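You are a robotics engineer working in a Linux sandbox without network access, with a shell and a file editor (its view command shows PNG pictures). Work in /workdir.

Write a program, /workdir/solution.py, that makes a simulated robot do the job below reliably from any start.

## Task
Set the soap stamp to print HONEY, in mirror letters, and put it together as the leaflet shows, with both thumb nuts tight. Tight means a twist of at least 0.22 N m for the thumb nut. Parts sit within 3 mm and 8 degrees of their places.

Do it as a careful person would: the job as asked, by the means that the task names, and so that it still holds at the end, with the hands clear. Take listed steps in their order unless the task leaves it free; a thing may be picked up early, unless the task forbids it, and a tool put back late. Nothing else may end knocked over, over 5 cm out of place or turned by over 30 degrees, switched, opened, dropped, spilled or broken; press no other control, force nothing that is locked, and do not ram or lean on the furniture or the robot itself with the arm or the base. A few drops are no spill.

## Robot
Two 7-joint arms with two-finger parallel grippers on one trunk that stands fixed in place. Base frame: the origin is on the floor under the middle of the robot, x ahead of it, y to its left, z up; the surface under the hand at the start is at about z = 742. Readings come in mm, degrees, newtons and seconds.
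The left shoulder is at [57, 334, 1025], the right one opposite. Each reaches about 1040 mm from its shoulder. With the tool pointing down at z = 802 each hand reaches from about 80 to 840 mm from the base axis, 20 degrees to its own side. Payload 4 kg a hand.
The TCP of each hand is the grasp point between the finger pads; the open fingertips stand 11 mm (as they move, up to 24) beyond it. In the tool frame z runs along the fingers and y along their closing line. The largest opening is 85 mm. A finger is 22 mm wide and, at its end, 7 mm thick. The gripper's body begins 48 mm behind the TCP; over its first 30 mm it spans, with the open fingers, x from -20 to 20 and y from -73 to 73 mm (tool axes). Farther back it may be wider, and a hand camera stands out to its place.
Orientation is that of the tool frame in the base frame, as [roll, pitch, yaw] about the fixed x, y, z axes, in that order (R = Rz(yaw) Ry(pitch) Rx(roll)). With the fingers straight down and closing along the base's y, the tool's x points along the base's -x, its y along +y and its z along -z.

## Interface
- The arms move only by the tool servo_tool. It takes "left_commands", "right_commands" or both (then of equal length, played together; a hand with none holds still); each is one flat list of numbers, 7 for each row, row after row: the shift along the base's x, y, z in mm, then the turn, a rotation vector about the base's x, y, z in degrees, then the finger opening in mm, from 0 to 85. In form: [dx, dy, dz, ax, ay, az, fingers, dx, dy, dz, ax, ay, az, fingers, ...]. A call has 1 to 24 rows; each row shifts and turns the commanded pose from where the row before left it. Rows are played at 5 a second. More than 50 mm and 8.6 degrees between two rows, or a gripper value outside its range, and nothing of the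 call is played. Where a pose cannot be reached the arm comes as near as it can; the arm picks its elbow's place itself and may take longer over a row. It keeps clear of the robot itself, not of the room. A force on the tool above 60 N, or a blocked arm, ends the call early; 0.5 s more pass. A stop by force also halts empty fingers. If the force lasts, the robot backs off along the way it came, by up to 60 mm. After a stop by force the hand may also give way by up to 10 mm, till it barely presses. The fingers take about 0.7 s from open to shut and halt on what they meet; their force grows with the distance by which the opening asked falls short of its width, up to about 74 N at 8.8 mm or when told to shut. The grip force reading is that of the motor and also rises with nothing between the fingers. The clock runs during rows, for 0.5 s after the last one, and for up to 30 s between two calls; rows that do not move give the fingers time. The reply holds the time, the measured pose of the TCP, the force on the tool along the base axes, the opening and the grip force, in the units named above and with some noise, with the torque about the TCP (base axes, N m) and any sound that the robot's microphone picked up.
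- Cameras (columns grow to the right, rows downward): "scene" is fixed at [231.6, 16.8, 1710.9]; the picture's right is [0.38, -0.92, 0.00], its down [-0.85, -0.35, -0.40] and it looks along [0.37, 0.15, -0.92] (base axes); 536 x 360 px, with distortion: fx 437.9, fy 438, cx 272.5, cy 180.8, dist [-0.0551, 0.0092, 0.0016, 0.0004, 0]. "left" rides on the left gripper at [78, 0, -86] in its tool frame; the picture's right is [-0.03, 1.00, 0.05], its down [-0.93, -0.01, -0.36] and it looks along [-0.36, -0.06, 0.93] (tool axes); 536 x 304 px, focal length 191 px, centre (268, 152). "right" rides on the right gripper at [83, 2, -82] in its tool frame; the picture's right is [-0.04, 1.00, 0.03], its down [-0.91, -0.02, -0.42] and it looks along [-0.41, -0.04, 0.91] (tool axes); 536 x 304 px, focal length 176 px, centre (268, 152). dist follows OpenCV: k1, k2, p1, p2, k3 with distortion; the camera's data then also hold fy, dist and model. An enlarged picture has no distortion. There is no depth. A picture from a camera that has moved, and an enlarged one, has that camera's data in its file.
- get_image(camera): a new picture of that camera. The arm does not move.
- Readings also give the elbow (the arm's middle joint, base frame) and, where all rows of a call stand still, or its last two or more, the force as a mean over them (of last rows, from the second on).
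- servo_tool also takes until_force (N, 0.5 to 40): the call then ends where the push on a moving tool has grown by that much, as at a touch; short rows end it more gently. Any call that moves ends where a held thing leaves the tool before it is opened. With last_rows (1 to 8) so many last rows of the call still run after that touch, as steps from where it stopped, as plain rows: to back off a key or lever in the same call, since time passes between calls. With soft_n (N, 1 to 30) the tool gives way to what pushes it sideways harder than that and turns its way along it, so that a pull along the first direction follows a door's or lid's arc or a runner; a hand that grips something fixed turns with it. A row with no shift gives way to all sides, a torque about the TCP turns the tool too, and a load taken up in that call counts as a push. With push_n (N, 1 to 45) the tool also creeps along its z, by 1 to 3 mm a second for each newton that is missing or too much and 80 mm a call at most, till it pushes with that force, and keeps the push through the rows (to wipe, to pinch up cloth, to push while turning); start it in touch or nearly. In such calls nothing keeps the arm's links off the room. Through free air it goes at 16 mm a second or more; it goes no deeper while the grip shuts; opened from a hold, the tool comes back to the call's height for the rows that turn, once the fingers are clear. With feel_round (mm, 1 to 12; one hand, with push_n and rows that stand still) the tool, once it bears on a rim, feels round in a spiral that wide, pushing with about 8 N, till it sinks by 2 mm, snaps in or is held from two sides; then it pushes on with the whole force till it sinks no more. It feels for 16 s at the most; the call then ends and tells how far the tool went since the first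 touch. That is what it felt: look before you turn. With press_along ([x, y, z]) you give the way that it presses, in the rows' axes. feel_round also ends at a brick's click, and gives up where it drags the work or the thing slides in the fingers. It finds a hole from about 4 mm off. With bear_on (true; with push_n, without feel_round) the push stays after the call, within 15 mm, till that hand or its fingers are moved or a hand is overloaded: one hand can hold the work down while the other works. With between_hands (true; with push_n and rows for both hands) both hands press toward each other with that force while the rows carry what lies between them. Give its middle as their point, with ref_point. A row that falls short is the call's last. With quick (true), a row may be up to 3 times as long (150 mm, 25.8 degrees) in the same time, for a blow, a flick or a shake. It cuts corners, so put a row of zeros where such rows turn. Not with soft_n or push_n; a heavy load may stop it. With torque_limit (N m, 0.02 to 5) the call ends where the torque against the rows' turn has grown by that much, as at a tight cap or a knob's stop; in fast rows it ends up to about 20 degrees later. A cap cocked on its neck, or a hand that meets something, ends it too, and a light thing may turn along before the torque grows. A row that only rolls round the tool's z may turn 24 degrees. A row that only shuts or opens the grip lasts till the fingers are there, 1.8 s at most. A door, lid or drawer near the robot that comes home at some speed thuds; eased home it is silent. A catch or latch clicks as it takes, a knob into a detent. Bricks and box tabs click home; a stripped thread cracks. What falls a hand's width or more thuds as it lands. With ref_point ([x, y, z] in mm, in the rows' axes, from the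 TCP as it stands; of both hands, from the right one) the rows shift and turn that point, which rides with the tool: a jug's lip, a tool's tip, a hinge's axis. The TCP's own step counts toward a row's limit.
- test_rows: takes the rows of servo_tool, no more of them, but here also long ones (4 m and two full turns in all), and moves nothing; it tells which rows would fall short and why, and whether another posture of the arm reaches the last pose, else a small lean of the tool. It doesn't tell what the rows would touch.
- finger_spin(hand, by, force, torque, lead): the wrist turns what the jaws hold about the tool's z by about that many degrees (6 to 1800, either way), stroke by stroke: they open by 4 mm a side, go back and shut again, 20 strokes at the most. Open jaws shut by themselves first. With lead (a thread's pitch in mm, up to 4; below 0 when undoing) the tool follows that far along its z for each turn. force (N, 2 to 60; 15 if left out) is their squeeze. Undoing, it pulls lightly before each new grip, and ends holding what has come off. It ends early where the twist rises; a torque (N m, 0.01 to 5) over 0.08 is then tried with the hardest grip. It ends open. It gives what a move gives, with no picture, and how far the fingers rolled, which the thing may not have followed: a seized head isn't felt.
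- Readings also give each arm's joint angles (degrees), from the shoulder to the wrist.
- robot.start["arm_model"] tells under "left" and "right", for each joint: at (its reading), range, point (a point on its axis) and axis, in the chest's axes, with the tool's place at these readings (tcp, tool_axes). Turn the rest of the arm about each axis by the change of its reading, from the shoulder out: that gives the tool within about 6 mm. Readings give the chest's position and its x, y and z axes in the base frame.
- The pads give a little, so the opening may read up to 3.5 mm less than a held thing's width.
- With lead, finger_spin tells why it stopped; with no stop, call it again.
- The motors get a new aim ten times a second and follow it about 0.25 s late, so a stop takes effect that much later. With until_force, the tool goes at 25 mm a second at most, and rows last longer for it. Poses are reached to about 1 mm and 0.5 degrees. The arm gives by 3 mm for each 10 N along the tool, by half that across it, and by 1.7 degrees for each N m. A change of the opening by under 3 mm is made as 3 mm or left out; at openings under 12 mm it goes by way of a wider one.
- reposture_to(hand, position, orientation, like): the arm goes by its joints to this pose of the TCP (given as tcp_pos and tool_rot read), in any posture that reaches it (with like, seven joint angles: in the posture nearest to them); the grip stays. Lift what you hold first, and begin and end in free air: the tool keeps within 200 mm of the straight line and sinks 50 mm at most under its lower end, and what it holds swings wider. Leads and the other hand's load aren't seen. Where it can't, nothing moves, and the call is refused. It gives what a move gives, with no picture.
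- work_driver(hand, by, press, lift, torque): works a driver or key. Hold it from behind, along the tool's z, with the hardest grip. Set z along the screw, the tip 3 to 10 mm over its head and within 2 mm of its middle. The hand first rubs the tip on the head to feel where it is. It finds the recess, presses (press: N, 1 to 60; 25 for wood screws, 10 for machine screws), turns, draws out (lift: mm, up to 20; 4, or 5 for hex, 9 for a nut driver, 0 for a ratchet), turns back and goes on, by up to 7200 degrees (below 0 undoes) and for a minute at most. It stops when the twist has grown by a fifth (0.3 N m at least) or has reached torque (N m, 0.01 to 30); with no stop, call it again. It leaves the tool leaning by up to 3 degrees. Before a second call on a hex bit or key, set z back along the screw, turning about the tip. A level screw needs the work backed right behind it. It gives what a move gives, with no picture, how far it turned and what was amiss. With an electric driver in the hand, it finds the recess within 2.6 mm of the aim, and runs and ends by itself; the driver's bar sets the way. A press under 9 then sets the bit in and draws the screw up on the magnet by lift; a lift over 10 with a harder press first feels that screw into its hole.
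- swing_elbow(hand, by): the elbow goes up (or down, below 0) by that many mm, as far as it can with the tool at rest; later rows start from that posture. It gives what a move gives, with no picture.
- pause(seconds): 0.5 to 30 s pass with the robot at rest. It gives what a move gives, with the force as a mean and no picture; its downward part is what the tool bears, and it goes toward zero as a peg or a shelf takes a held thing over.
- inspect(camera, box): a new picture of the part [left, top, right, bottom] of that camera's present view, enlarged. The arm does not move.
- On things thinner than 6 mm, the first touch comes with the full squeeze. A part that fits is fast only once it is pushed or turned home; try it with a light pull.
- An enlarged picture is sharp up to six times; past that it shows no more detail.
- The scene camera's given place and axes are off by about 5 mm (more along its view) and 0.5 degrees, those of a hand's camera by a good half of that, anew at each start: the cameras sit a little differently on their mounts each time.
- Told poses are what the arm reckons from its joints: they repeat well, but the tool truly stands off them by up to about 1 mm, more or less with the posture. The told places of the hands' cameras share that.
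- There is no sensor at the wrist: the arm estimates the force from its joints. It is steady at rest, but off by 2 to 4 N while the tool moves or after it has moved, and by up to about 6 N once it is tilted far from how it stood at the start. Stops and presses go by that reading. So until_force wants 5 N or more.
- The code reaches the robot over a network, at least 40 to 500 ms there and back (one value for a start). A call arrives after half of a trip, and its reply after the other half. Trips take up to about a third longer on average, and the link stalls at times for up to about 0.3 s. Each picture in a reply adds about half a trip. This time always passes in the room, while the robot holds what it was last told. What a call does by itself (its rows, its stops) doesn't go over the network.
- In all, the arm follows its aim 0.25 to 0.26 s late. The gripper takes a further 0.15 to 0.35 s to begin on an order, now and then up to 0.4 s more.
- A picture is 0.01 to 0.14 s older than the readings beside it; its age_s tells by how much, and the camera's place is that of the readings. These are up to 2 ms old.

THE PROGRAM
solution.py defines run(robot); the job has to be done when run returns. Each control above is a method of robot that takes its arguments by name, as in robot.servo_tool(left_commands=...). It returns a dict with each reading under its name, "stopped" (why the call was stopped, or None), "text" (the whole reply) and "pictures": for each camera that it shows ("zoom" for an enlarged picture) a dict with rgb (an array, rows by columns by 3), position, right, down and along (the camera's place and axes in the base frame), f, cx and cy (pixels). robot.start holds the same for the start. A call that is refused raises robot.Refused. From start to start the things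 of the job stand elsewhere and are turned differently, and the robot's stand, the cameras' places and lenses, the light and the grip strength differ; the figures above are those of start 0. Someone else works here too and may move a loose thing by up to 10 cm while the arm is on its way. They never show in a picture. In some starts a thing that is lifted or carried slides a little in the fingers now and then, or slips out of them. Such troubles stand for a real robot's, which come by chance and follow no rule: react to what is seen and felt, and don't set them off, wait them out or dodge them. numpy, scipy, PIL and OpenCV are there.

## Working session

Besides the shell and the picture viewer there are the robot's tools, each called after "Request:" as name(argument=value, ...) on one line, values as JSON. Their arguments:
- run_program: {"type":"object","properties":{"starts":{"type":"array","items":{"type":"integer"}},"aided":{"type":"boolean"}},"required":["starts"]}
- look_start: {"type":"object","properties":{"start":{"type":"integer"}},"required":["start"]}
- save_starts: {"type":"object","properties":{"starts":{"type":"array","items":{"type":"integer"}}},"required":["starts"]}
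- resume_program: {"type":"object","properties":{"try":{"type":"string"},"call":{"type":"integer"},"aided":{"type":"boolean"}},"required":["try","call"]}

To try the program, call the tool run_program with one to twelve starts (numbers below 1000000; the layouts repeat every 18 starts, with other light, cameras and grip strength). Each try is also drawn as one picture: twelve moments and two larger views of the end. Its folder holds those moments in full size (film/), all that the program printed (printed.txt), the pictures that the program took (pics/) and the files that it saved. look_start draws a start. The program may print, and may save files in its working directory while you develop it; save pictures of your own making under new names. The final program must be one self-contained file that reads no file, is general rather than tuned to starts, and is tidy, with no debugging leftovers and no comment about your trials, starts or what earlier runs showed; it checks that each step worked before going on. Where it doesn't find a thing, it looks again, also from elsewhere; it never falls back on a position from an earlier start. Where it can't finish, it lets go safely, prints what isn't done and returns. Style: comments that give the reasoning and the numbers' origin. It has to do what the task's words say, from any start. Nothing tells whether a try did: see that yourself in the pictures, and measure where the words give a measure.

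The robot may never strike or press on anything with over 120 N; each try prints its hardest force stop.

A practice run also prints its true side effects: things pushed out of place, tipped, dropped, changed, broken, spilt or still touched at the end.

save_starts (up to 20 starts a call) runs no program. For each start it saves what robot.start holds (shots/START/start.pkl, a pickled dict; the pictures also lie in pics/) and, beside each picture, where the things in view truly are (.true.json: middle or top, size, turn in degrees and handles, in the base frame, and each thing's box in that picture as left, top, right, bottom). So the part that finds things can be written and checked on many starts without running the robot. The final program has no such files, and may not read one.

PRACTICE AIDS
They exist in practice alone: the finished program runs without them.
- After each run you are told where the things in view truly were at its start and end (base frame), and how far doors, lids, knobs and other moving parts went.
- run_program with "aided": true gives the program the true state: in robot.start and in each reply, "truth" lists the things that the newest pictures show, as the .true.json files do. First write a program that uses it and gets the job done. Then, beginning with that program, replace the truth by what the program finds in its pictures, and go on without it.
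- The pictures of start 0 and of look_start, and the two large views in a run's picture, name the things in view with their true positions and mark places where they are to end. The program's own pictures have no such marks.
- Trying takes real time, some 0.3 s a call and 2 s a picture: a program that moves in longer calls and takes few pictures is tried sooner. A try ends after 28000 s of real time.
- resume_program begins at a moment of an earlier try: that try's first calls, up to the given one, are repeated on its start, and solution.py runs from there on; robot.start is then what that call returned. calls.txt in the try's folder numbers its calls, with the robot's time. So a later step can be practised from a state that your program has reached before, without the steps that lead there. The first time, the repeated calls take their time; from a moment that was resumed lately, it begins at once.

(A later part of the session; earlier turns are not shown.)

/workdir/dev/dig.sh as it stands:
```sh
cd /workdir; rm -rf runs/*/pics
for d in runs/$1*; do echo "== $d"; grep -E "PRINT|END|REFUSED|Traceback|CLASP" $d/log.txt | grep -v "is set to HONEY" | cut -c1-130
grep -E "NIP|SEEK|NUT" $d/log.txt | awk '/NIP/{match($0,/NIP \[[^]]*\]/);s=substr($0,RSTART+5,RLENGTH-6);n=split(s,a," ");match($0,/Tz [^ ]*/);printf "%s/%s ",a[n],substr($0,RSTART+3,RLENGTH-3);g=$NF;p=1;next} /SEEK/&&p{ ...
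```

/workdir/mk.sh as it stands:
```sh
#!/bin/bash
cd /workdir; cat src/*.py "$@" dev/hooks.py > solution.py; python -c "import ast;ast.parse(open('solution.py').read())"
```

Request:
resume_program(try="039_start77", call=502, aided=true)

```text
start 77: the program ran to its end; ended at 679 s after 61 calls; force stops 0; side effects: none; picture: runs/044_start77/film.png
truly, at the start (base frame, mm): stamp base middle [650.0, 107.0, 770.0], turned -151.0 degrees; brass letter h block middle [752.0, 210.0, 758.0], turned -94.0 degrees; brass letter o block middle [722.0, 359.0, 758.0], turned 137.0 degrees; brass letter n block middle [630.0, 209.0, 758.0], turned 95.0 degrees; brass letter e block middle [573.0, 355.0, 766.0], turned 103.0 degrees; brass letter y block middle [748.0, 305.0, 758.0], turned -16.0 degrees; window clamp middle [757.0, -186.0, 765.0], turned 96.0 degrees; black spacer middle [622.0, -156.0, 755.0], turned -62.0 degrees; red bar guide middle [695.0, -164.0, 759.0], turned -73.0 degrees; black spacer middle [786.0, -29.0, 748.0], turned -113.0 degrees; red bar guide middle [689.0, -242.0, 759.0], turned 38.0 degrees; thumb nut middle [653.0, -43.0, 749.0], turned -93.0 degrees; thumb nut middle [616.0, -228.0, 757.0], turned 95.0 degrees; fittings board middle [696.0, -191.0, 751.0], turned -92.0 degrees; brass letter l block middle [590.0, 281.0, 766.0], turned 103.0 degrees; brass letter k block middle [582.0, 318.0, 766.0], turned -77.0 degrees
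truly, at the end (base frame, mm): stamp base middle [650.0, 107.0, 770.0], turned -151.0 degrees; brass letter h block middle [626.0, 93.0, 771.0], turned 30.0 degrees; brass letter o block middle [638.0, 100.0, 771.0], turned -151.0 degrees; brass letter n block middle [650.0, 107.0, 771.0], turned -151.0 degrees; brass letter e block middle [662.0, 114.0, 771.0], turned -151.0 degrees; brass letter y block middle [675.0, 121.0, 771.0], turned -151.0 degrees; window clamp middle [651.0, 107.0, 779.0], turned 30.0 degrees; black spacer middle [588.0, 72.0, 768.0], turned -48.0 degrees; red bar guide middle [695.0, -164.0, 759.0], turned -73.0 degrees; black spacer middle [712.0, 142.0, 768.0], turned -113.0 degrees; red bar guide middle [689.0, -242.0, 759.0], turned 38.0 degrees; thumb nut middle [653.0, -43.0, 749.0], turned -93.0 degrees; thumb nut middle [616.0, -228.0, 757.0], turned 95.0 degrees; brass letter k block middle [582.0, 318.0, 766.0], turned -77.0 degrees; brass letter l block middle [590.0, 281.0, 766.0], turned 103.0 degrees; type board middle [628.0, 309.0, 749.0], turned -77.0 degrees
Not done: bar guide, bar guide, thumb nut, thumb nut.
```

```bash
cd /workdir && cut -c1-170 runs/044_start77/log.txt | head -20; ./mk.sh; awk 'length>120' src/*.py
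```

```text
[0 0 v-1] PLAN right clamp [ 757.2 -185.8  764.2] y-84.3 t0.0 s0.51 -> clamp [649.3 106.1 779.2] y-150.5 t0.0 s0.00 w47.6 tilt 17/17 tip [-1.1  0.6 -1.2] final
[12 617 v1]   SEEN clamp [ 757.1 -186.   764.2] y-84.5 t0.0 s0.63 d [-0.1 -0.2 -0.2]
[22 629 v2]   HOLD w48.1/47.6 off [-0.8 -0.1  0.6] r0.3
[34 642 v3]   SEEK d [ 0.8 -0.   0. ] 3.55 max 0.9
[41 650 v4]   BASE d [ 0.6  0.1 -0.1]
[46 660 v4]   LOWER 12 short -1.3 [0.4 0.8] F [-0.5, -1.2, 0.2]
[59 671 v6]   SEEN clamp [650.3 106.8 779.2] y-150.5 t0.0 s0.52 d [-0.2 -0.3 -0. ]
[59 671 v6]   SITS True [0.3 0.6 0. ]
[59 671 v6]   SITS True [0.3 0.6 0. ]
[61 678 v6] PRINT Not done: bar guide, bar guide, thumb nut, thumb nut.
[61 678 v6] END real 59 cpu 7 mem 214
```

Request:
run_program(starts=[73,75,91,93,82,89])

```text
start 73: the simulator could not run this start; take another

start 75: the simulator could not run this start; take another

start 91: the simulator could not run this start; take another

start 93: the simulator could not run this start; take another

start 82: the simulator could not run this start; take another

start 89: the simulator could not run this start; take another
```

```bash
cd /workdir; ls runs | tail -8; ls -la runs/045* 2>/dev/null | head -30; df -h /workdir /tmp | tail -2; free -m; ps aux --sort=-%mem | head -8 | cut -c1-150; wc solution.py
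```

```text
043_start73
044_start77
045_start73
045_start75
045_start82
045_start89
045_start91
045_start93
runs/045_start73:
total 8952
drwxr-xr-x   4 agent agent    4096 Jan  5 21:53 .
drwxr-xr-x 140 agent agent    4096 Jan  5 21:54 ..
drwxr-xr-x   2 agent agent   12288 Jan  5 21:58 .link
-rw-r--r--   1 agent agent    1160 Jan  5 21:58 log.txt
drwxr-xr-x   2 agent agent   12288 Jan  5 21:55 pics
-rw-r--r--   1 agent agent       0 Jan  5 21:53 printed.txt
-rw-r--r--   1 agent agent   97685 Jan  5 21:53 solution.py
-rw-r--r--   1 agent agent 9031345 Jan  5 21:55 views.pkl

runs/045_start75:
total 10096
drwxr-xr-x   4 agent agent     4096 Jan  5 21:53 .
drwxr-xr-x 140 agent agent     4096 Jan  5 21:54 ..
drwxr-xr-x   2 agent agent    12288 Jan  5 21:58 .link
-rw-r--r--   1 agent agent     1062 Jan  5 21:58 log.txt
drwxr-xr-x   2 agent agent    12288 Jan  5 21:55 pics
-rw-r--r--   1 agent agent        0 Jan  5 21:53 printed.txt
-rw-r--r--   1 agent agent    97685 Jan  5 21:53 solution.py
-rw-r--r--   1 agent agent 10200459 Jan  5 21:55 views.pkl

runs/045_start82:
total 12536
drwxr-xr-x   4 agent agent     4096 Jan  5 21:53 .
drwxr-xr-x 140 agent agent     4096 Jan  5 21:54 ..
drwxr-xr-x   2 agent agent    12288 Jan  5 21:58 .link
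-rw-r--r--   1 agent agent     1072 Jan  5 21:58 log.txt
drwxr-xr-x   2 agent agent    12288 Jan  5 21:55 pics
-rw-r--r--   1 agent agent        0 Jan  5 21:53 printed.txt
/dev/vda        252G  6.3G   75G   8% /
/dev/vda        252G  6.3G   75G   8% /
               total        used        free      shared  buff/cache   available
Mem:            3983         351        3561          13         306        3632
Swap:              0           0           0
USER       PID %CPU %MEM    VSZ   RSS TTY      STAT START   TIME COMMAND
root         1  0.4  0.3  67808 15000 ?        S<Ll Jan04   5:38 /process_api --firecracker-init --addr 0.0.0.0:2024 --max-ws-buffer-size 32768 --bloc
agent    15958  0.0  0.1   7112  4240 ?        R    22:02   0:00 ps aux --sort=-%mem
agent      450  0.0  0.0   6188  3648 ?        Ss   Jan04   0:00 bash /dev/fd/3
agent    15947  0.0  0.0   6188  3420 ?        S    22:02   0:00 bash /dev/fd/3
agent    15960  0.0  0.0   7696  3368 ?        S    22:02   0:00 cut -c1-150
agent    15959  0.0  0.0   7696  3268 ?        S    22:02   0:00 head -8
 1827 12325 97685 solution.py
```

```bash
cd /workdir; for d in runs/045*; do echo "== $d"; tail -n 3 $d/log.txt | cut -c1-200; ls -la --time-style=full-iso $d/log.txt | cut -c30-80; done; grep -h "END" runs/039*/log.txt; cat dev/hooks.py | cut -c1-200
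```

```text
== runs/045_start73
    spacer [ 541.3 -242.2  764.4] y-0.2 t0.0 s0.49
    block [558.5 180.  762. ] y38.1 t100.8 s0.63
[208 130 v21] PLAN left Y [783.  241.1 768.1] y27.5 t0.0 s0.51 -> Y [450.    0.  768.1] y150.0 t0.0 s0.51 w15.0 tilt 30/30 tip [ 0.  -7.3 20.9] 
 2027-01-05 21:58:57.585224190 +0000 runs/045_start
== runs/045_start75
    spacer [ 575.1 -227.9  753.8] y-0.7 t0.0 s0.59
    spacer [ 591.  -293.1  753.8] y1.6 t0.0 s0.58
[212 119 v21] PLAN left Y [751.2 228.4 756. ] y64.4 t0.0 s0.68 -> Y [636.9  -8.7 767.4] y-1.3 t0.0 s0.00 w14.8 tilt 0/0 tip [ 0.   0.  20.5] final
 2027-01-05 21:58:11.389222502 +0000 runs/045_start
== runs/045_start82
    spacer [ 525.5 -193.2  758.2] y-2.6 t0.0 s0.65
    spacer [ 542.5 -259.6  758.2] y0.7 t0.0 s0.59
[213 184 v21] PLAN left Y [570.3 313.  769.2] y79.9 t0.0 s0.62 -> Y [700.   94.5 773.5] y-177.7 t0.0 s0.00 w16.0 tilt 0/0 tip [ 0.   0.  22.2] final
 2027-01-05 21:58:41.885223616 +0000 runs/045_start
== runs/045_start89
    spacer [788.5   3.  739.7] y0.4 t0.0 s0.74
    spacer [624.8 -35.7 747.7] y0.3 t0.0 s0.56
[214 195 v21] PLAN left Y [758.2 437.7 751.2] y-43.7 t0.0 s0.63 -> Y [695.9 206.6 764.1] y-41.3 t0.0 s0.00 w16.8 tilt 7/7 tip [ 5.3  0.  23.9] final
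 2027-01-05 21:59:02.909224385 +0000 runs/045_start
== runs/045_start91
    spacer [ 660.6 -156.5  763.3] y-2.0 t0.0 s0.58
    block [774.2 255.1 762.6] y-85.8 t71.4 s0.51
[212 110 v21] PLAN left Y [787.3 228.4 767.1] y38.0 t0.0 s0.67 -> Y [450.    0.  767.1] y120.0 t0.0 s0.67 w14.9 tilt 15/15 tip [ 0.  -0.8 14. ] 
 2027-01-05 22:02:23.857231729 +0000 runs/045_start
== runs/045_start93
    spacer [ 590.6 -292.7  753.7] y-0.3 t0.0 s0.69
    spacer [ 575.  -227.7  753.7] y-0.5 t0.0 s0.66
[211 122 v21] PLAN left Y [751.5 229.4 755.9] y65.1 t0.0 s0.69 -> Y [636.7  -8.2 767.3] y-1.3 t0.0 s0.00 w14.8 tilt 0/0 tip [ 0.   0.  20.6] final
 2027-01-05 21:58:23.941222960 +0000 runs/045_start
[2632 2189 v283] END real 2515 cpu 570 mem 456
[841 1355 v113] END real 1909 cpu 83 mem 533
[1494 1042 v153] END real 1259 cpu 295 mem 448
[918 1465 v111] END real 2781 cpu 93 mem 556
[1040 1671 v131] END real 2209 cpu 125 mem 557
[800 1506 v107] END real 1953 cpu 90 mem 492


# ---- development hooks (never in the final program)
import pickle as _pk, time as _tm, traceback as _tb, sys as _sys
np.set_printoptions(precision=2,suppress=True,linewidth=200)
class _Rec:
    def __init__(s,robot):
        s.r=robot;s.start=robot.start;s.Refused=robot.Refused;s.log=[];s.t=0;s.n=0;s.truth=robot.start.get('truth')
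    def __getattr__(s,name):
        def f(**k):
            try: r=getattr(s.r,name)(**k)
            except s.Refused as e: _say('REFUSED',name,k,e);raise
            s.n+=1;s.t=r.get('t',s.t);s.last=r
            if name!='inspect': s.log.append((s.n,name,k,dict(r,pictures=None)))
            extra=' | '.join(l for l in r['text'].split('\n') if l and not l.startswith(('t:','head','left_','right_','chest','stopped','left joints allow','right joints allow')))
            if name not in('inspect','get_image') and (r.get('stopped') or extra): _say('  reply',name,{a:b for a,b in k.items() if 'commands' not in a and a not in('position','orientation','like')},(
            return r
        return f
_LOGF=open('log.txt','w');_VF=open('views.pkl','wb');_B=[];_NV=[0]
def _say(*a): print('[%d %.0f v%d]'%(_R.n,_R.t,_NV[0]-1),*a,file=_LOGF,flush=True)
_SN={v:k for k,v in list(globals().items()) if isinstance(v,Shape)}
def _nm(t): return t.letter or _SN[t.shape].lower()
def _ds(t): return '%s %s y%.1f t%.1f s%.2f'%(_nm(t),t.middle().round(1),heading(t.T[:,0]),angle(t.T[:3,2],Z),t.score)
def _pt(t): return t and (_SN[t.shape],t.T,t.size,t.letter,t.score)
def _wrap(owner,name,after=None,before=None):
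    g=globals();f=g[name] if owner is None else getattr(owner,name)
    def w(*a,**k):
        b=before(*a,**k) if before else None
        r=f(*a,**k)
        if after: after(b if before else r,*a,**k)
        return r
    if owner is None: g[name]=w
    else: setattr(owner,name,w)
def _view(r,v,arm,rgb,focal,centre):
    b=_B[0];_NV[0]+=1
    _pk.dump(dict(n=_R.n,arm=arm.name,T=arm.T,width=arm.width,mount=arm.mount,palette=arm.palette,held=_pt(arm.held),things=[_pt(t) for t in b.things()],mounted=len(b.mounted),table=b.table,
      rgb=cv2.imencode('.jpg',np.clip(rgb[...,::-1],0,255).astype(np.uint8),[cv2.IMWRITE_JPEG_QUALITY,98,cv2.IMWRITE_JPEG_SAMPLING_FACTOR,cv2.IMWRITE_JPEG_SAMPLING_FACTOR_444])[1],focal=focal,centre=c
      where=[f.name for f in _tb.extract_stack() if f.name not in('w','_view','picture','look','run','<module>')][-3:]),_VF);_VF.flush()
_wrap(View,'__init__',_view)
_wrap(Bench,'__init__',lambda r,b,*a:_B.append(b))
_wrap(Bench,'take_stock',lambda r,b,*a:_say('STOCK table %.1f size %.3f wall %.0f\n   '%(b.table,b.base.size,b.arms[0].wall),'\n    '.join(_ds(t) for t in [b.base]+b.fixtures+b.loose)))
_wrap(None,'plan_transfer',lambda r,*a,**k:_say('NOPLAN',_ds(a[1])) if not r else _say('PLAN',r.arm.name,_ds(r.part),'->',_ds(r.target),'w%.1f'%r.grasp.width,'tilt %.0f/%.0f'%tuple(angle((t.T@r.grasp.
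_wrap(Arm,'hold',lambda r,a,p,g,*_:_say('  HOLD w%.1f/%.1f'%(a.width,g.width),'off',(a.held.middle()-p.moved(inv(g.T)).middle()).round(1),'r%.1f'%step_between(inv(g.T),a.held.T)[4]))
_wrap(None,'follow_slide',lambda r,p,*a:(norm(step_between(p.T,r.T))>.01) and _say('  SLIDE',(r.middle()-p.middle())[[0,2]].round(1),'r%.1f'%step_between(p.T,r.T)[4]))
_wrap(Bench,'refit',lambda r,j,b,*a:_sys._getframe(2).f_code.co_name!='seek_base' and _say('  BASE d',step_between(b.T,r.T)[[0,1,5]].round(1)))
_wrap(Job,'examine',lambda T,j,a,p,*_:_say('  SEEN',_ds(p),'d',step_between(T,p.T)[[0,1,5]].round(1)),lambda j,a,p,*_:p.T)
_wrap(Job,'sits',lambda r,j,p,s:norm(p.middle()-j.seated(s).middle())<12 and _say('  SITS',r,(p.middle()-j.seated(s).middle()).round(1)))
_wrap(Arm,'lower',lambda r,a,T,f:(f!=8 or r>1) and _say('  LOWER %d short %.1f'%(f,r-{12:4,6:3}.get(f,0)),step_between(T,a.T)[:2].round(1),'F',_R.last[a.name+'_wrist_force']))
def _lk(r,t,*a):
    w=_sys._getframe(2).f_code.co_name
    if (w=='examine' and r[0]<.36) or (w=='sight_base' and r[0]<.25) or w=='take_stock': _say('  LOW',w,_nm(t),r)
_wrap(None,'likeness',_lk)
_wrap(Bench,'seek_base',lambda r,j,*a:_say('  SEEK d',step_between(j.base.T,r.T)[[0,1,5]].round(1),'%.2f max %.1f'%(r.score,norm(r.corners()-j.base.corners(),axis=1).max())))
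_wrap(None,'match_leaning',lambda r,s,z,p,*a:_say('  LEANING',p,_ds(r)))
_wrap(Bench,'room_on_way',lambda r,b,a,w:(r<8 or len(w)>1) and _say('  WAY',len(w),'%.1f'%r))
_wrap(Job,'tighten',lambda r,j,n,s:_say('NUT',j.wound))
_wrap(Arm,'play',lambda b,a,s,**k:'push_n' in k and _say('  NIP',step_between(b[0],a.T).round(1),'w',b[1],a.width,'F',_R.last[a.name+'_wrist_force'],'Tz',_R.last[a.name+'_torque'][2],'grip',_R.last[a.
_wrap(None,'second_opinion',lambda r,p,*a:r is not p and _say('  RIVAL',_ds(p),'->',_ds(r)))
_wrap(Arm,'clasp',lambda r,a,n,w,*_:n=='stamp' and _say('  CLASP',a.name,'%.1f/%.1f'%(a.width,w),'F',a.squeeze,'tilt %.0f'%angle(a.T[:3,2],-Z),a.T[:3,3]))
import resource as _rs
_print=print
def print(*a,**k):
    _print(*a,**k)
    if 'file' not in k: _say('PRINT',*a)
_run=run
def run(robot):
    global _R
    _R=_Rec(robot);t0=_tm.time()
    try: _run(_R)
    except BaseException: _say(_tb.format_exc());raise
    finally:
        _say('END real %.0f cpu %.0f mem %.0f'%(_tm.time()-t0,_tm.process_time(),_rs.getrusage(0).ru_maxrss/1024))
        _pk.dump((dict(robot.start,pictures={c:dict(p,rgb=None) for c,p in robot.start['pictures'].items()}),_R.log),open('rec.pkl','wb'))
```

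Request:
run_program(starts=[73,75,91,93,82,89])

```text
start 73: the program ran to its end; ended at 2194 s after 1657 calls; force stops 0; side effects: none; picture: runs/046_start73/film.png
truly, at the start (base frame, mm): stamp base middle [670.0, 16.0, 781.0], turned 23.0 degrees; brass letter h block middle [559.0, 180.0, 761.0], turned -146.0 degrees; brass letter o block middle [763.0, 159.0, 756.0], turned 45.0 degrees; brass letter n block middle [640.0, 150.0, 767.0], turned 172.0 degrees; brass letter e block middle [776.0, 261.0, 767.0], turned -64.0 degrees; brass letter y block middle [783.0, 241.0, 767.0], turned 28.0 degrees; window clamp middle [698.0, -242.0, 775.0], turned 69.0 degrees; black spacer middle [662.0, -156.0, 764.0], turned 7.0 degrees; red bar guide middle [623.0, -186.0, 768.0], turned -58.0 degrees; black spacer middle [541.0, -243.0, 764.0], turned 130.0 degrees; red bar guide middle [619.0, -265.0, 768.0], turned -110.0 degrees; thumb nut middle [581.0, -126.0, 765.0], turned -15.0 degrees; thumb nut middle [610.0, -319.0, 765.0], turned 19.0 degrees; brass letter l block middle [618.0, 250.0, 776.0], turned 79.0 degrees; brass letter k block middle [628.0, 292.0, 776.0], turned -101.0 degrees; type board middle [670.0, 262.0, 757.0], turned -101.0 degrees
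truly, at the end (base frame, mm): stamp base middle [642.0, 27.0, 781.0], turned 39.0 degrees; brass letter h block middle [617.0, 7.0, 781.0], turned -141.0 degrees; brass letter o block middle [630.0, 17.0, 781.0], turned 39.0 degrees; brass letter n block middle [642.0, 27.0, 781.0], turned -141.0 degrees; brass letter e block middle [655.0, 37.0, 781.0], turned -141.0 degrees; brass letter y block middle [667.0, 47.0, 781.0], turned -141.0 degrees; window clamp middle [642.0, 27.0, 791.0], turned 39.0 degrees; black spacer middle [581.0, -22.0, 778.0], turned 32.0 degrees; red bar guide middle [590.0, -15.0, 802.0], turned -141.0 degrees; black spacer middle [704.0, 76.0, 778.0], turned 152.0 degrees; red bar guide middle [693.0, 68.0, 802.0], turned 39.0 degrees; thumb nut middle [704.0, 76.0, 813.0], turned -53.0 degrees; thumb nut middle [580.0, -23.0, 813.0], turned -144.0 degrees; brass letter k block middle [628.0, 292.0, 776.0], turned -101.0 degrees; brass letter l block middle [618.0, 250.0, 776.0], turned 79.0 degrees; type board middle [670.0, 262.0, 757.0], turned -101.0 degrees
Looking again: something lies where the letter block Y was to be put down.
Looking again: the letter block Y is not where it should be.
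Looking again: the letter block O has slipped out of the fingers.
Looking again: the thumb nut has slipped out of the fingers.
The stamp is set to HONEY and both nuts are tight.

start 75: the program ran to its end; ended at 1621 s after 1122 calls; force stops 0; side effects: none; picture: runs/046_start75/film.png
truly, at the start (base frame, mm): stamp base middle [664.0, -10.0, 767.0], turned -1.0 degrees; brass letter h block middle [768.0, 142.0, 755.0], turned 2.0 degrees; brass letter o block middle [547.0, 279.0, 746.0], turned 3.0 degrees; brass letter n block middle [633.0, 128.0, 756.0], turned -107.0 degrees; brass letter e block middle [614.0, 276.0, 763.0], turned 92.0 degrees; brass letter y block middle [752.0, 228.0, 755.0], turned 64.0 degrees; window clamp middle [733.0, -247.0, 763.0], turned 96.0 degrees; black spacer middle [575.0, -228.0, 753.0], turned 77.0 degrees; red bar guide middle [654.0, -183.0, 756.0], turned -81.0 degrees; black spacer middle [591.0, -293.0, 753.0], turned 7.0 degrees; red bar guide middle [650.0, -283.0, 756.0], turned -94.0 degrees; thumb nut middle [605.0, -175.0, 754.0], turned -130.0 degrees; thumb nut middle [557.0, -335.0, 754.0], turned 128.0 degrees; brass letter l block middle [616.0, 202.0, 763.0], turned 92.0 degrees; brass letter k block middle [615.0, 239.0, 763.0], turned -88.0 degrees; type board middle [657.0, 222.0, 747.0], turned -88.0 degrees
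truly, at the end (base frame, mm): stamp base middle [628.0, -25.0, 767.0], turned -17.0 degrees; brass letter h block middle [655.0, -33.0, 768.0], turned -17.0 degrees; brass letter o block middle [642.0, -29.0, 767.0], turned 163.0 degrees; brass letter n block middle [628.0, -25.0, 767.0], turned -17.0 degrees; brass letter e block middle [615.0, -21.0, 767.0], turned -17.0 degrees; brass letter y block middle [602.0, -17.0, 768.0], turned -17.0 degrees; window clamp middle [629.0, -25.0, 776.0], turned -17.0 degrees; black spacer middle [563.0, -5.0, 765.0], turned 75.0 degrees; red bar guide middle [683.0, -41.0, 785.0], turned -17.0 degrees; black spacer middle [694.0, -45.0, 765.0], turned 6.0 degrees; red bar guide middle [574.0, -8.0, 785.0], turned 163.0 degrees; thumb nut middle [694.0, -45.0, 795.0], turned 105.0 degrees; thumb nut middle [563.0, -5.0, 795.0], turned 14.0 degrees; brass letter k block middle [615.0, 239.0, 763.0], turned -88.0 degrees; brass letter l block middle [616.0, 202.0, 763.0], turned 92.0 degrees; type board middle [657.0, 222.0, 747.0], turned -88.0 degrees
Looking again: the fingers did not close squarely on the letter block O.
The stamp is set to HONEY and both nuts are tight.

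start 91: the program ran to its end; ended at 1479 s after 999 calls; force stops 0; side effects: none; picture: runs/046_start91/film.png
truly, at the start (base frame, mm): stamp base middle [670.0, 16.0, 781.0], turned 23.0 degrees; brass letter h block middle [539.0, 201.0, 756.0], turned -73.0 degrees; brass letter o block middle [796.0, 181.0, 761.0], turned -74.0 degrees; brass letter n block middle [640.0, 150.0, 767.0], turned 172.0 degrees; brass letter e block middle [775.0, 254.0, 762.0], turned -84.0 degrees; brass letter y block middle [788.0, 228.0, 767.0], turned 38.0 degrees; window clamp middle [698.0, -242.0, 775.0], turned 69.0 degrees; black spacer middle [662.0, -156.0, 764.0], turned 7.0 degrees; red bar guide middle [623.0, -186.0, 768.0], turned -58.0 degrees; black spacer middle [541.0, -243.0, 764.0], turned 130.0 degrees; red bar guide middle [619.0, -265.0, 768.0], turned -110.0 degrees; thumb nut middle [581.0, -126.0, 765.0], turned -15.0 degrees; thumb nut middle [610.0, -319.0, 765.0], turned 19.0 degrees; fittings board middle [642.0, -243.0, 759.0], turned -100.0 degrees; brass letter l block middle [618.0, 250.0, 776.0], turned 79.0 degrees; brass letter k block middle [628.0, 292.0, 776.0], turned -101.0 degrees
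truly, at the end (base frame, mm): stamp base middle [646.0, 22.0, 781.0], turned 37.0 degrees; brass letter h block middle [621.0, 3.0, 781.0], turned -143.0 degrees; brass letter o block middle [634.0, 13.0, 781.0], turned 37.0 degrees; brass letter n block middle [646.0, 22.0, 781.0], turned -143.0 degrees; brass letter e block middle [659.0, 32.0, 781.0], turned -143.0 degrees; brass letter y block middle [672.0, 42.0, 781.0], turned -143.0 degrees; window clamp middle [645.0, 22.0, 791.0], turned 37.0 degrees; black spacer middle [583.0, -25.0, 778.0], turned 32.0 degrees; red bar guide middle [698.0, 62.0, 802.0], turned 37.0 degrees; black spacer middle [710.0, 69.0, 778.0], turned 155.0 degrees; red bar guide middle [593.0, -18.0, 802.0], turned -142.0 degrees; thumb nut middle [583.0, -25.0, 813.0], turned -22.0 degrees; thumb nut middle [709.0, 70.0, 813.0], turned 94.0 degrees; brass letter k block middle [628.0, 292.0, 776.0], turned -101.0 degrees; brass letter l block middle [618.0, 250.0, 776.0], turned 79.0 degrees; type board middle [670.0, 262.0, 757.0], turned -101.0 degrees
The stamp is set to HONEY and both nuts are tight.

start 93: the program ran to its end; ended at 3032 s after 2496 calls; force stops 0; side effects: none; picture: runs/046_start93/film.png
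truly, at the start (base frame, mm): stamp base middle [664.0, -10.0, 767.0], turned -1.0 degrees; brass letter h block middle [768.0, 142.0, 755.0], turned 2.0 degrees; brass letter o block middle [549.0, 268.0, 746.0], turned 24.0 degrees; brass letter n block middle [634.0, 127.0, 756.0], turned -128.0 degrees; brass letter e block middle [614.0, 276.0, 763.0], turned 92.0 degrees; brass letter y block middle [752.0, 228.0, 755.0], turned 64.0 degrees; window clamp middle [733.0, -247.0, 763.0], turned 96.0 degrees; black spacer middle [575.0, -228.0, 753.0], turned 77.0 degrees; red bar guide middle [654.0, -183.0, 756.0], turned -81.0 degrees; black spacer middle [591.0, -293.0, 753.0], turned 7.0 degrees; red bar guide middle [650.0, -283.0, 756.0], turned -94.0 degrees; thumb nut middle [605.0, -175.0, 754.0], turned -130.0 degrees; thumb nut middle [557.0, -335.0, 754.0], turned 128.0 degrees; fittings board middle [659.0, -254.0, 749.0], turned -94.0 degrees; brass letter l block middle [616.0, 202.0, 763.0], turned 92.0 degrees; brass letter k block middle [615.0, 239.0, 763.0], turned -88.0 degrees
truly, at the end (base frame, mm): stamp base middle [754.0, -62.0, 767.0], turned 168.0 degrees; brass letter h block middle [727.0, -56.0, 768.0], turned 167.0 degrees; brass letter o block middle [740.0, -59.0, 767.0], turned -12.0 degrees; brass letter n block middle [754.0, -62.0, 767.0], turned -12.0 degrees; brass letter e block middle [767.0, -65.0, 767.0], turned 168.0 degrees; brass letter y block middle [781.0, -68.0, 768.0], turned 168.0 degrees; window clamp middle [754.0, -62.0, 776.0], turned 168.0 degrees; black spacer middle [821.0, -76.0, 765.0], turned -88.0 degrees; red bar guide middle [811.0, -74.0, 785.0], turned -13.0 degrees; black spacer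 middle [687.0, -47.0, 765.0], turned -169.0 degrees; red bar guide middle [698.0, -49.0, 785.0], turned 168.0 degrees; thumb nut middle [687.0, -47.0, 795.0], turned -83.0 degrees; thumb nut middle [821.0, -76.0, 795.0], turned -155.0 degrees; brass letter k block middle [615.0, 239.0, 763.0], turned -88.0 degrees; brass letter l block middle [616.0, 202.0, 763.0], turned 92.0 degrees; type board middle [657.0, 222.0, 747.0], turned -88.0 degrees
Looking again: the thumb nut does not get tight.
Looking again: the thumb nut does not get tight.
Looking again: the thumb nut does not get tight.
Looking again: the fingers did not close squarely on the stamp.
Looking again: the fingers met something on their way to the stamp.
Looking again: the fingers met something on their way to the stamp.
Looking again: the thumb nut does not get tight.
Looking again: the fingers did not close squarely on the stamp.
Not done: thumb nut.

start 82: the program ran to its end; ended at 2214 s after 1370 calls; force stops 0; side effects: none; picture: runs/046_start82/film.png
truly, at the start (base frame, mm): stamp base middle [670.0, 94.0, 772.0], turned 2.0 degrees; brass letter h block middle [752.0, 234.0, 760.0], turned -50.0 degrees; brass letter o block middle [758.0, 273.0, 760.0], turned -35.0 degrees; brass letter n block middle [766.0, 331.0, 749.0], turned -3.0 degrees; brass letter e block middle [766.0, 174.0, 760.0], turned 108.0 degrees; brass letter y block middle [570.0, 314.0, 768.0], turned 80.0 degrees; window clamp middle [684.0, -171.0, 767.0], turned 89.0 degrees; black spacer middle [525.0, -192.0, 756.0], turned -66.0 degrees; red bar guide middle [593.0, -190.0, 760.0], turned -179.0 degrees; black spacer middle [542.0, -259.0, 756.0], turned 178.0 degrees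; red bar guide middle [621.0, -256.0, 760.0], turned -96.0 degrees; thumb nut middle [536.0, -129.0, 758.0], turned -4.0 degrees; thumb nut middle [568.0, -297.0, 758.0], turned -127.0 degrees; brass letter l block middle [606.0, 262.0, 768.0], turned 87.0 degrees; brass letter k block middle [608.0, 302.0, 768.0], turned -93.0 degrees; type board middle [652.0, 279.0, 750.0], turned -93.0 degrees
truly, at the end (base frame, mm): stamp base middle [650.0, 104.0, 772.0], turned 12.0 degrees; brass letter h block middle [620.0, 97.0, 773.0], turned 13.0 degrees; brass letter o block middle [635.0, 101.0, 773.0], turned 13.0 degrees; brass letter n block middle [650.0, 104.0, 773.0], turned -168.0 degrees; brass letter e block middle [664.0, 107.0, 773.0], turned -167.0 degrees; brass letter y block middle [679.0, 111.0, 773.0], turned -168.0 degrees; window clamp middle [649.0, 104.0, 782.0], turned 13.0 degrees; black spacer middle [578.0, 88.0, 770.0], turned -46.0 degrees; red bar guide middle [589.0, 90.0, 792.0], turned -167.0 degrees; black spacer middle [722.0, 120.0, 770.0], turned -141.0 degrees; red bar guide middle [710.0, 118.0, 792.0], turned 13.0 degrees; thumb nut middle [722.0, 120.0, 802.0], turned -99.0 degrees; thumb nut middle [577.0, 88.0, 802.0], turned 174.0 degrees; brass letter k block middle [608.0, 302.0, 768.0], turned -93.0 degrees; brass letter l block middle [606.0, 262.0, 768.0], turned 87.0 degrees; type board middle [652.0, 279.0, 750.0], turned -93.0 degrees
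Looking again: the letter block H has slipped out of the fingers.
Looking again: the thumb nut has slipped out of the fingers.
The stamp is set to HONEY and both nuts are tight.

start 89: the program ran to its end; ended at 1601 s after 885 calls; force stops 0; side effects: none; picture: runs/046_start89/film.png
truly, at the start (base frame, mm): stamp base middle [719.0, 186.0, 763.0], turned -41.0 degrees; brass letter h block middle [484.0, 338.0, 743.0], turned 94.0 degrees; brass letter o block middle [714.0, 324.0, 750.0], turned -65.0 degrees; brass letter n block middle [646.0, 309.0, 750.0], turned 25.0 degrees; brass letter e block middle [581.0, 481.0, 758.0], turned 97.0 degrees; brass letter y block middle [758.0, 438.0, 750.0], turned -45.0 degrees; window clamp middle [714.0, -19.0, 756.0], turned 92.0 degrees; black spacer middle [788.0, 4.0, 738.0], turned -158.0 degrees; red bar guide middle [642.0, 32.0, 750.0], turned 176.0 degrees; black spacer middle [625.0, -35.0, 746.0], turned -169.0 degrees; red bar guide middle [626.0, -85.0, 750.0], turned 151.0 degrees; thumb nut middle [597.0, 44.0, 748.0], turned 102.0 degrees; thumb nut middle [577.0, -14.0, 748.0], turned 6.0 degrees; brass letter l block middle [591.0, 398.0, 758.0], turned 97.0 degrees; brass letter k block middle [586.0, 439.0, 758.0], turned -83.0 degrees; type board middle [636.0, 425.0, 740.0], turned -82.0 degrees
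truly, at the end (base frame, mm): stamp base middle [682.0, 193.0, 763.0], turned -55.0 degrees; brass letter h block middle [700.0, 167.0, 763.0], turned -55.0 degrees; brass letter o block middle [691.0, 180.0, 763.0], turned -55.0 degrees; brass letter n block middle [682.0, 192.0, 763.0], turned -55.0 degrees; brass letter e block middle [673.0, 205.0, 763.0], turned -55.0 degrees; brass letter y block middle [664.0, 218.0, 763.0], turned -55.0 degrees; window clamp middle [681.0, 193.0, 773.0], turned 125.0 degrees; red bar guide middle [719.0, 139.0, 784.0], turned -55.0 degrees; black spacer middle [726.0, 129.0, 760.0], turned -118.0 degrees; red bar guide middle [644.0, 246.0, 784.0], turned 124.0 degrees; thumb nut middle [638.0, 256.0, 794.0], turned 33.0 degrees; thumb nut middle [726.0, 129.0, 794.0], turned -51.0 degrees; brass letter k block middle [586.0, 439.0, 758.0], turned -83.0 degrees; brass letter l block middle [591.0, 398.0, 758.0], turned 97.0 degrees; type board middle [636.0, 425.0, 740.0], turned -82.0 degrees
The stamp is set to HONEY and both nuts are tight.
```

```bash
cd /workdir && cat src/*.py > keep/solution_046.py; cp -r src /tmp/src_046; rm -rf runs/045*; bash dev/dig.sh 046
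```

```text
== runs/046_start73
[235 210 v25] PRINT Looking again: something lies where the letter block Y was to be put down.
[253 235 v27] PRINT Looking again: the letter block Y is not where it should be.
[713 764 v93] PRINT Looking again: the letter block O has slipped out of the fingers.
[1231 1339 v160]   CLASP right 53.1/53.4 F 38.5 tilt 0 [669.1  15.6 801.7]
[1258 1379 v164] PRINT Looking again: the thumb nut has slipped out of the fingers.
[1657 2194 v208] END real 3345 cpu 301 mem 537
-26./0.55 -0.8/0.19 turn -0.1; wound 2191.0 grip 39.0
-26.2/0.3 -4.8/0.32 -3.9/0.64 -0.7/0.08 turn 0.; wound 2123.0 grip 39.5
== runs/046_start75
[351 342 v46] PRINT Looking again: the fingers did not close squarely on the letter block O.
[590 552 v73] REFUSED reposture_to {'hand': 'left', 'position': [460.32052874999874, 18.010756348971547, 863.0859286161111], 'orie
[971 1043 v131]   CLASP right 46.2/46.3 F 40.6 tilt 0 [664.9  -9.1 789.4]
[1121 1621 v148] END real 2712 cpu 174 mem 511
-26.3/0.41 -0.6/0.2 turn -1.; wound 2231.0 grip 40.9
-26.3/0.6 -0.6/0.31 turn 0.; wound 2230.0 grip 40.8
== runs/046_start82
[439 586 v60] PRINT Looking again: the letter block H has slipped out of the fingers.
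[1000 1342 v128]   CLASP left 50.0/50.0 F 57.5 tilt 0 [670.6  94.3 794.5]
[1028 1390 v132] PRINT Looking again: the thumb nut has slipped out of the fingers.
[1370 2214 v164] END real 3406 cpu 217 mem 557
-25.5/0.85 -0.9/0.24 turn 0.2; wound 2229.0 grip 59.0
-25.8/0.34 -0.6/-0.13 turn 1.; wound 2233.0 grip 58.6
== runs/046_start89
[714 1006 v99]   CLASP left 52.4/52.3 F 67.1 tilt 0 [719.9 186.6 784.3]
[885 1601 v116] END real 2464 cpu 137 mem 548
-25.6/0.54 -0.8/0.46 turn 0.; wound 1858.0 grip 68.9
-26.2/0.53 -0.5/0.32 turn 0.; wound 1855.0 grip 68.2
== runs/046_start91
[794 840 v111]   CLASP right 53.2/53.3 F 49.1 tilt 0 [668.6  15.9 800.8]
[999 1479 v134] END real 2773 cpu 365 mem 539
-25.6/0.73 -0.9/0.05 turn 0.1; wound 2162.0 grip 49.8
-26./0.46 -0.6/0.04 turn 0.; wound 2162.0 grip 49.6
== runs/046_start93
[717 777 v99]   CLASP right 46.4/46.2 F 38.4 tilt 0 [664.7  -9.9 790.1]
[817 1097 v108]   CLASP right 46.4/46.2 F 38.7 tilt 0 [622.8 -35.2 789.9]
[832 1127 v109]   CLASP right 6.8/7.2 F 19.3 tilt 56 [691.9 -57.8 810.2]
[862 1206 v110] PRINT Looking again: the thumb nut does not get tight.
[1154 1701 v135]   CLASP right 46.4/46.2 F 38.7 tilt 0 [625.1 -21.7 789.6]
[1169 1729 v136]   CLASP left 27.1/26.8 F 17.6 tilt 40 [555.2  -2.1 815.7]
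[1199 1810 v137] PRINT Looking again: the thumb nut does not get tight.
[1409 1996 v154] PRINT Looking again: the thumb nut does not get tight.
[1622 2197 v171] PRINT Looking again: the fingers did not close squarely on the stamp.
[1837 2402 v188] PRINT Looking again: the fingers met something on their way to the stamp.
[2049 2602 v205] PRINT Looking again: the fingers met something on their way to the stamp.
[2265 2808 v222]   CLASP right 46.4/46.2 F 37.8 tilt 0 [702.2 -56.  791.9]
[2276 2815 v223] PRINT Looking again: the thumb nut does not get tight.
[2494 3021 v240] PRINT Looking again: the fingers did not close squarely on the stamp.
[2496 3032 v240] PRINT Not done: thumb nut.
[2496 3032 v240] END real 5662 cpu 536 mem 496
-26.4/0.19 -5./0.11 -4.2/0.19 -3.7/0.3 -0.4/0.14 turn -8.; 79.6/0.15 0.4/0.1 -26.4/0.26 -5./0.27 -4.1/0.24 -4./0.28 -0.4/0.07 turn -0.3; 79.6/0.13 0.1/0.18 -26.5/0.46 -0.4/0.22 turn -1.9; wound 2311.0 grip 38.5
-26.5/0.19 -5.1/0.3 -4.2/0.23 -3.9/0.14 -0.3/-0.05 turn -5.; 79.8/-0.08 0.5/-0.07 -26.2/0.31 -5.2/0.27 -4./0.2 -4.4/0.14 -0.4/-0.08 turn -1.; 79.8/-0.14 0.3/-0.06 -26.5/0.15 -4.8/0.13 -4.4/0.12 -3.5/0.13 -0.5/0.01 turn -2.; 79.6/-0.13 0.3/0.05 -26.5/0.05 -4.8/0.21 -4./0.13 -4.2/0.14 -0.2/-0.01 turn -28.; 79.9/-0.16 0.5/-0.01 -26.4/0.08 -4.8/0.31 -4./0.28 -3.9/0.22 -0.2/0.13 turn 4.; 79.9/-0.32 0.5/-0.02 -26.2/0.29 -4.9/0.1 -4./0.34 -0.3/0.28 turn 4.; 79.6/-0.23 0.4/-0.07 -26.6/0.15 -4.7/0.3 -4.1/0.25 -4.1/0.24 -0.2/0.08 turn 5.; 79.9/-0.11 0.3/0.02 -26.3/0.22 -4.7/0.25 -4.2/0.19 -4.1/0.13 -0.3/-0.01 turn -28.2; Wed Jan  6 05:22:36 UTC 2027
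```

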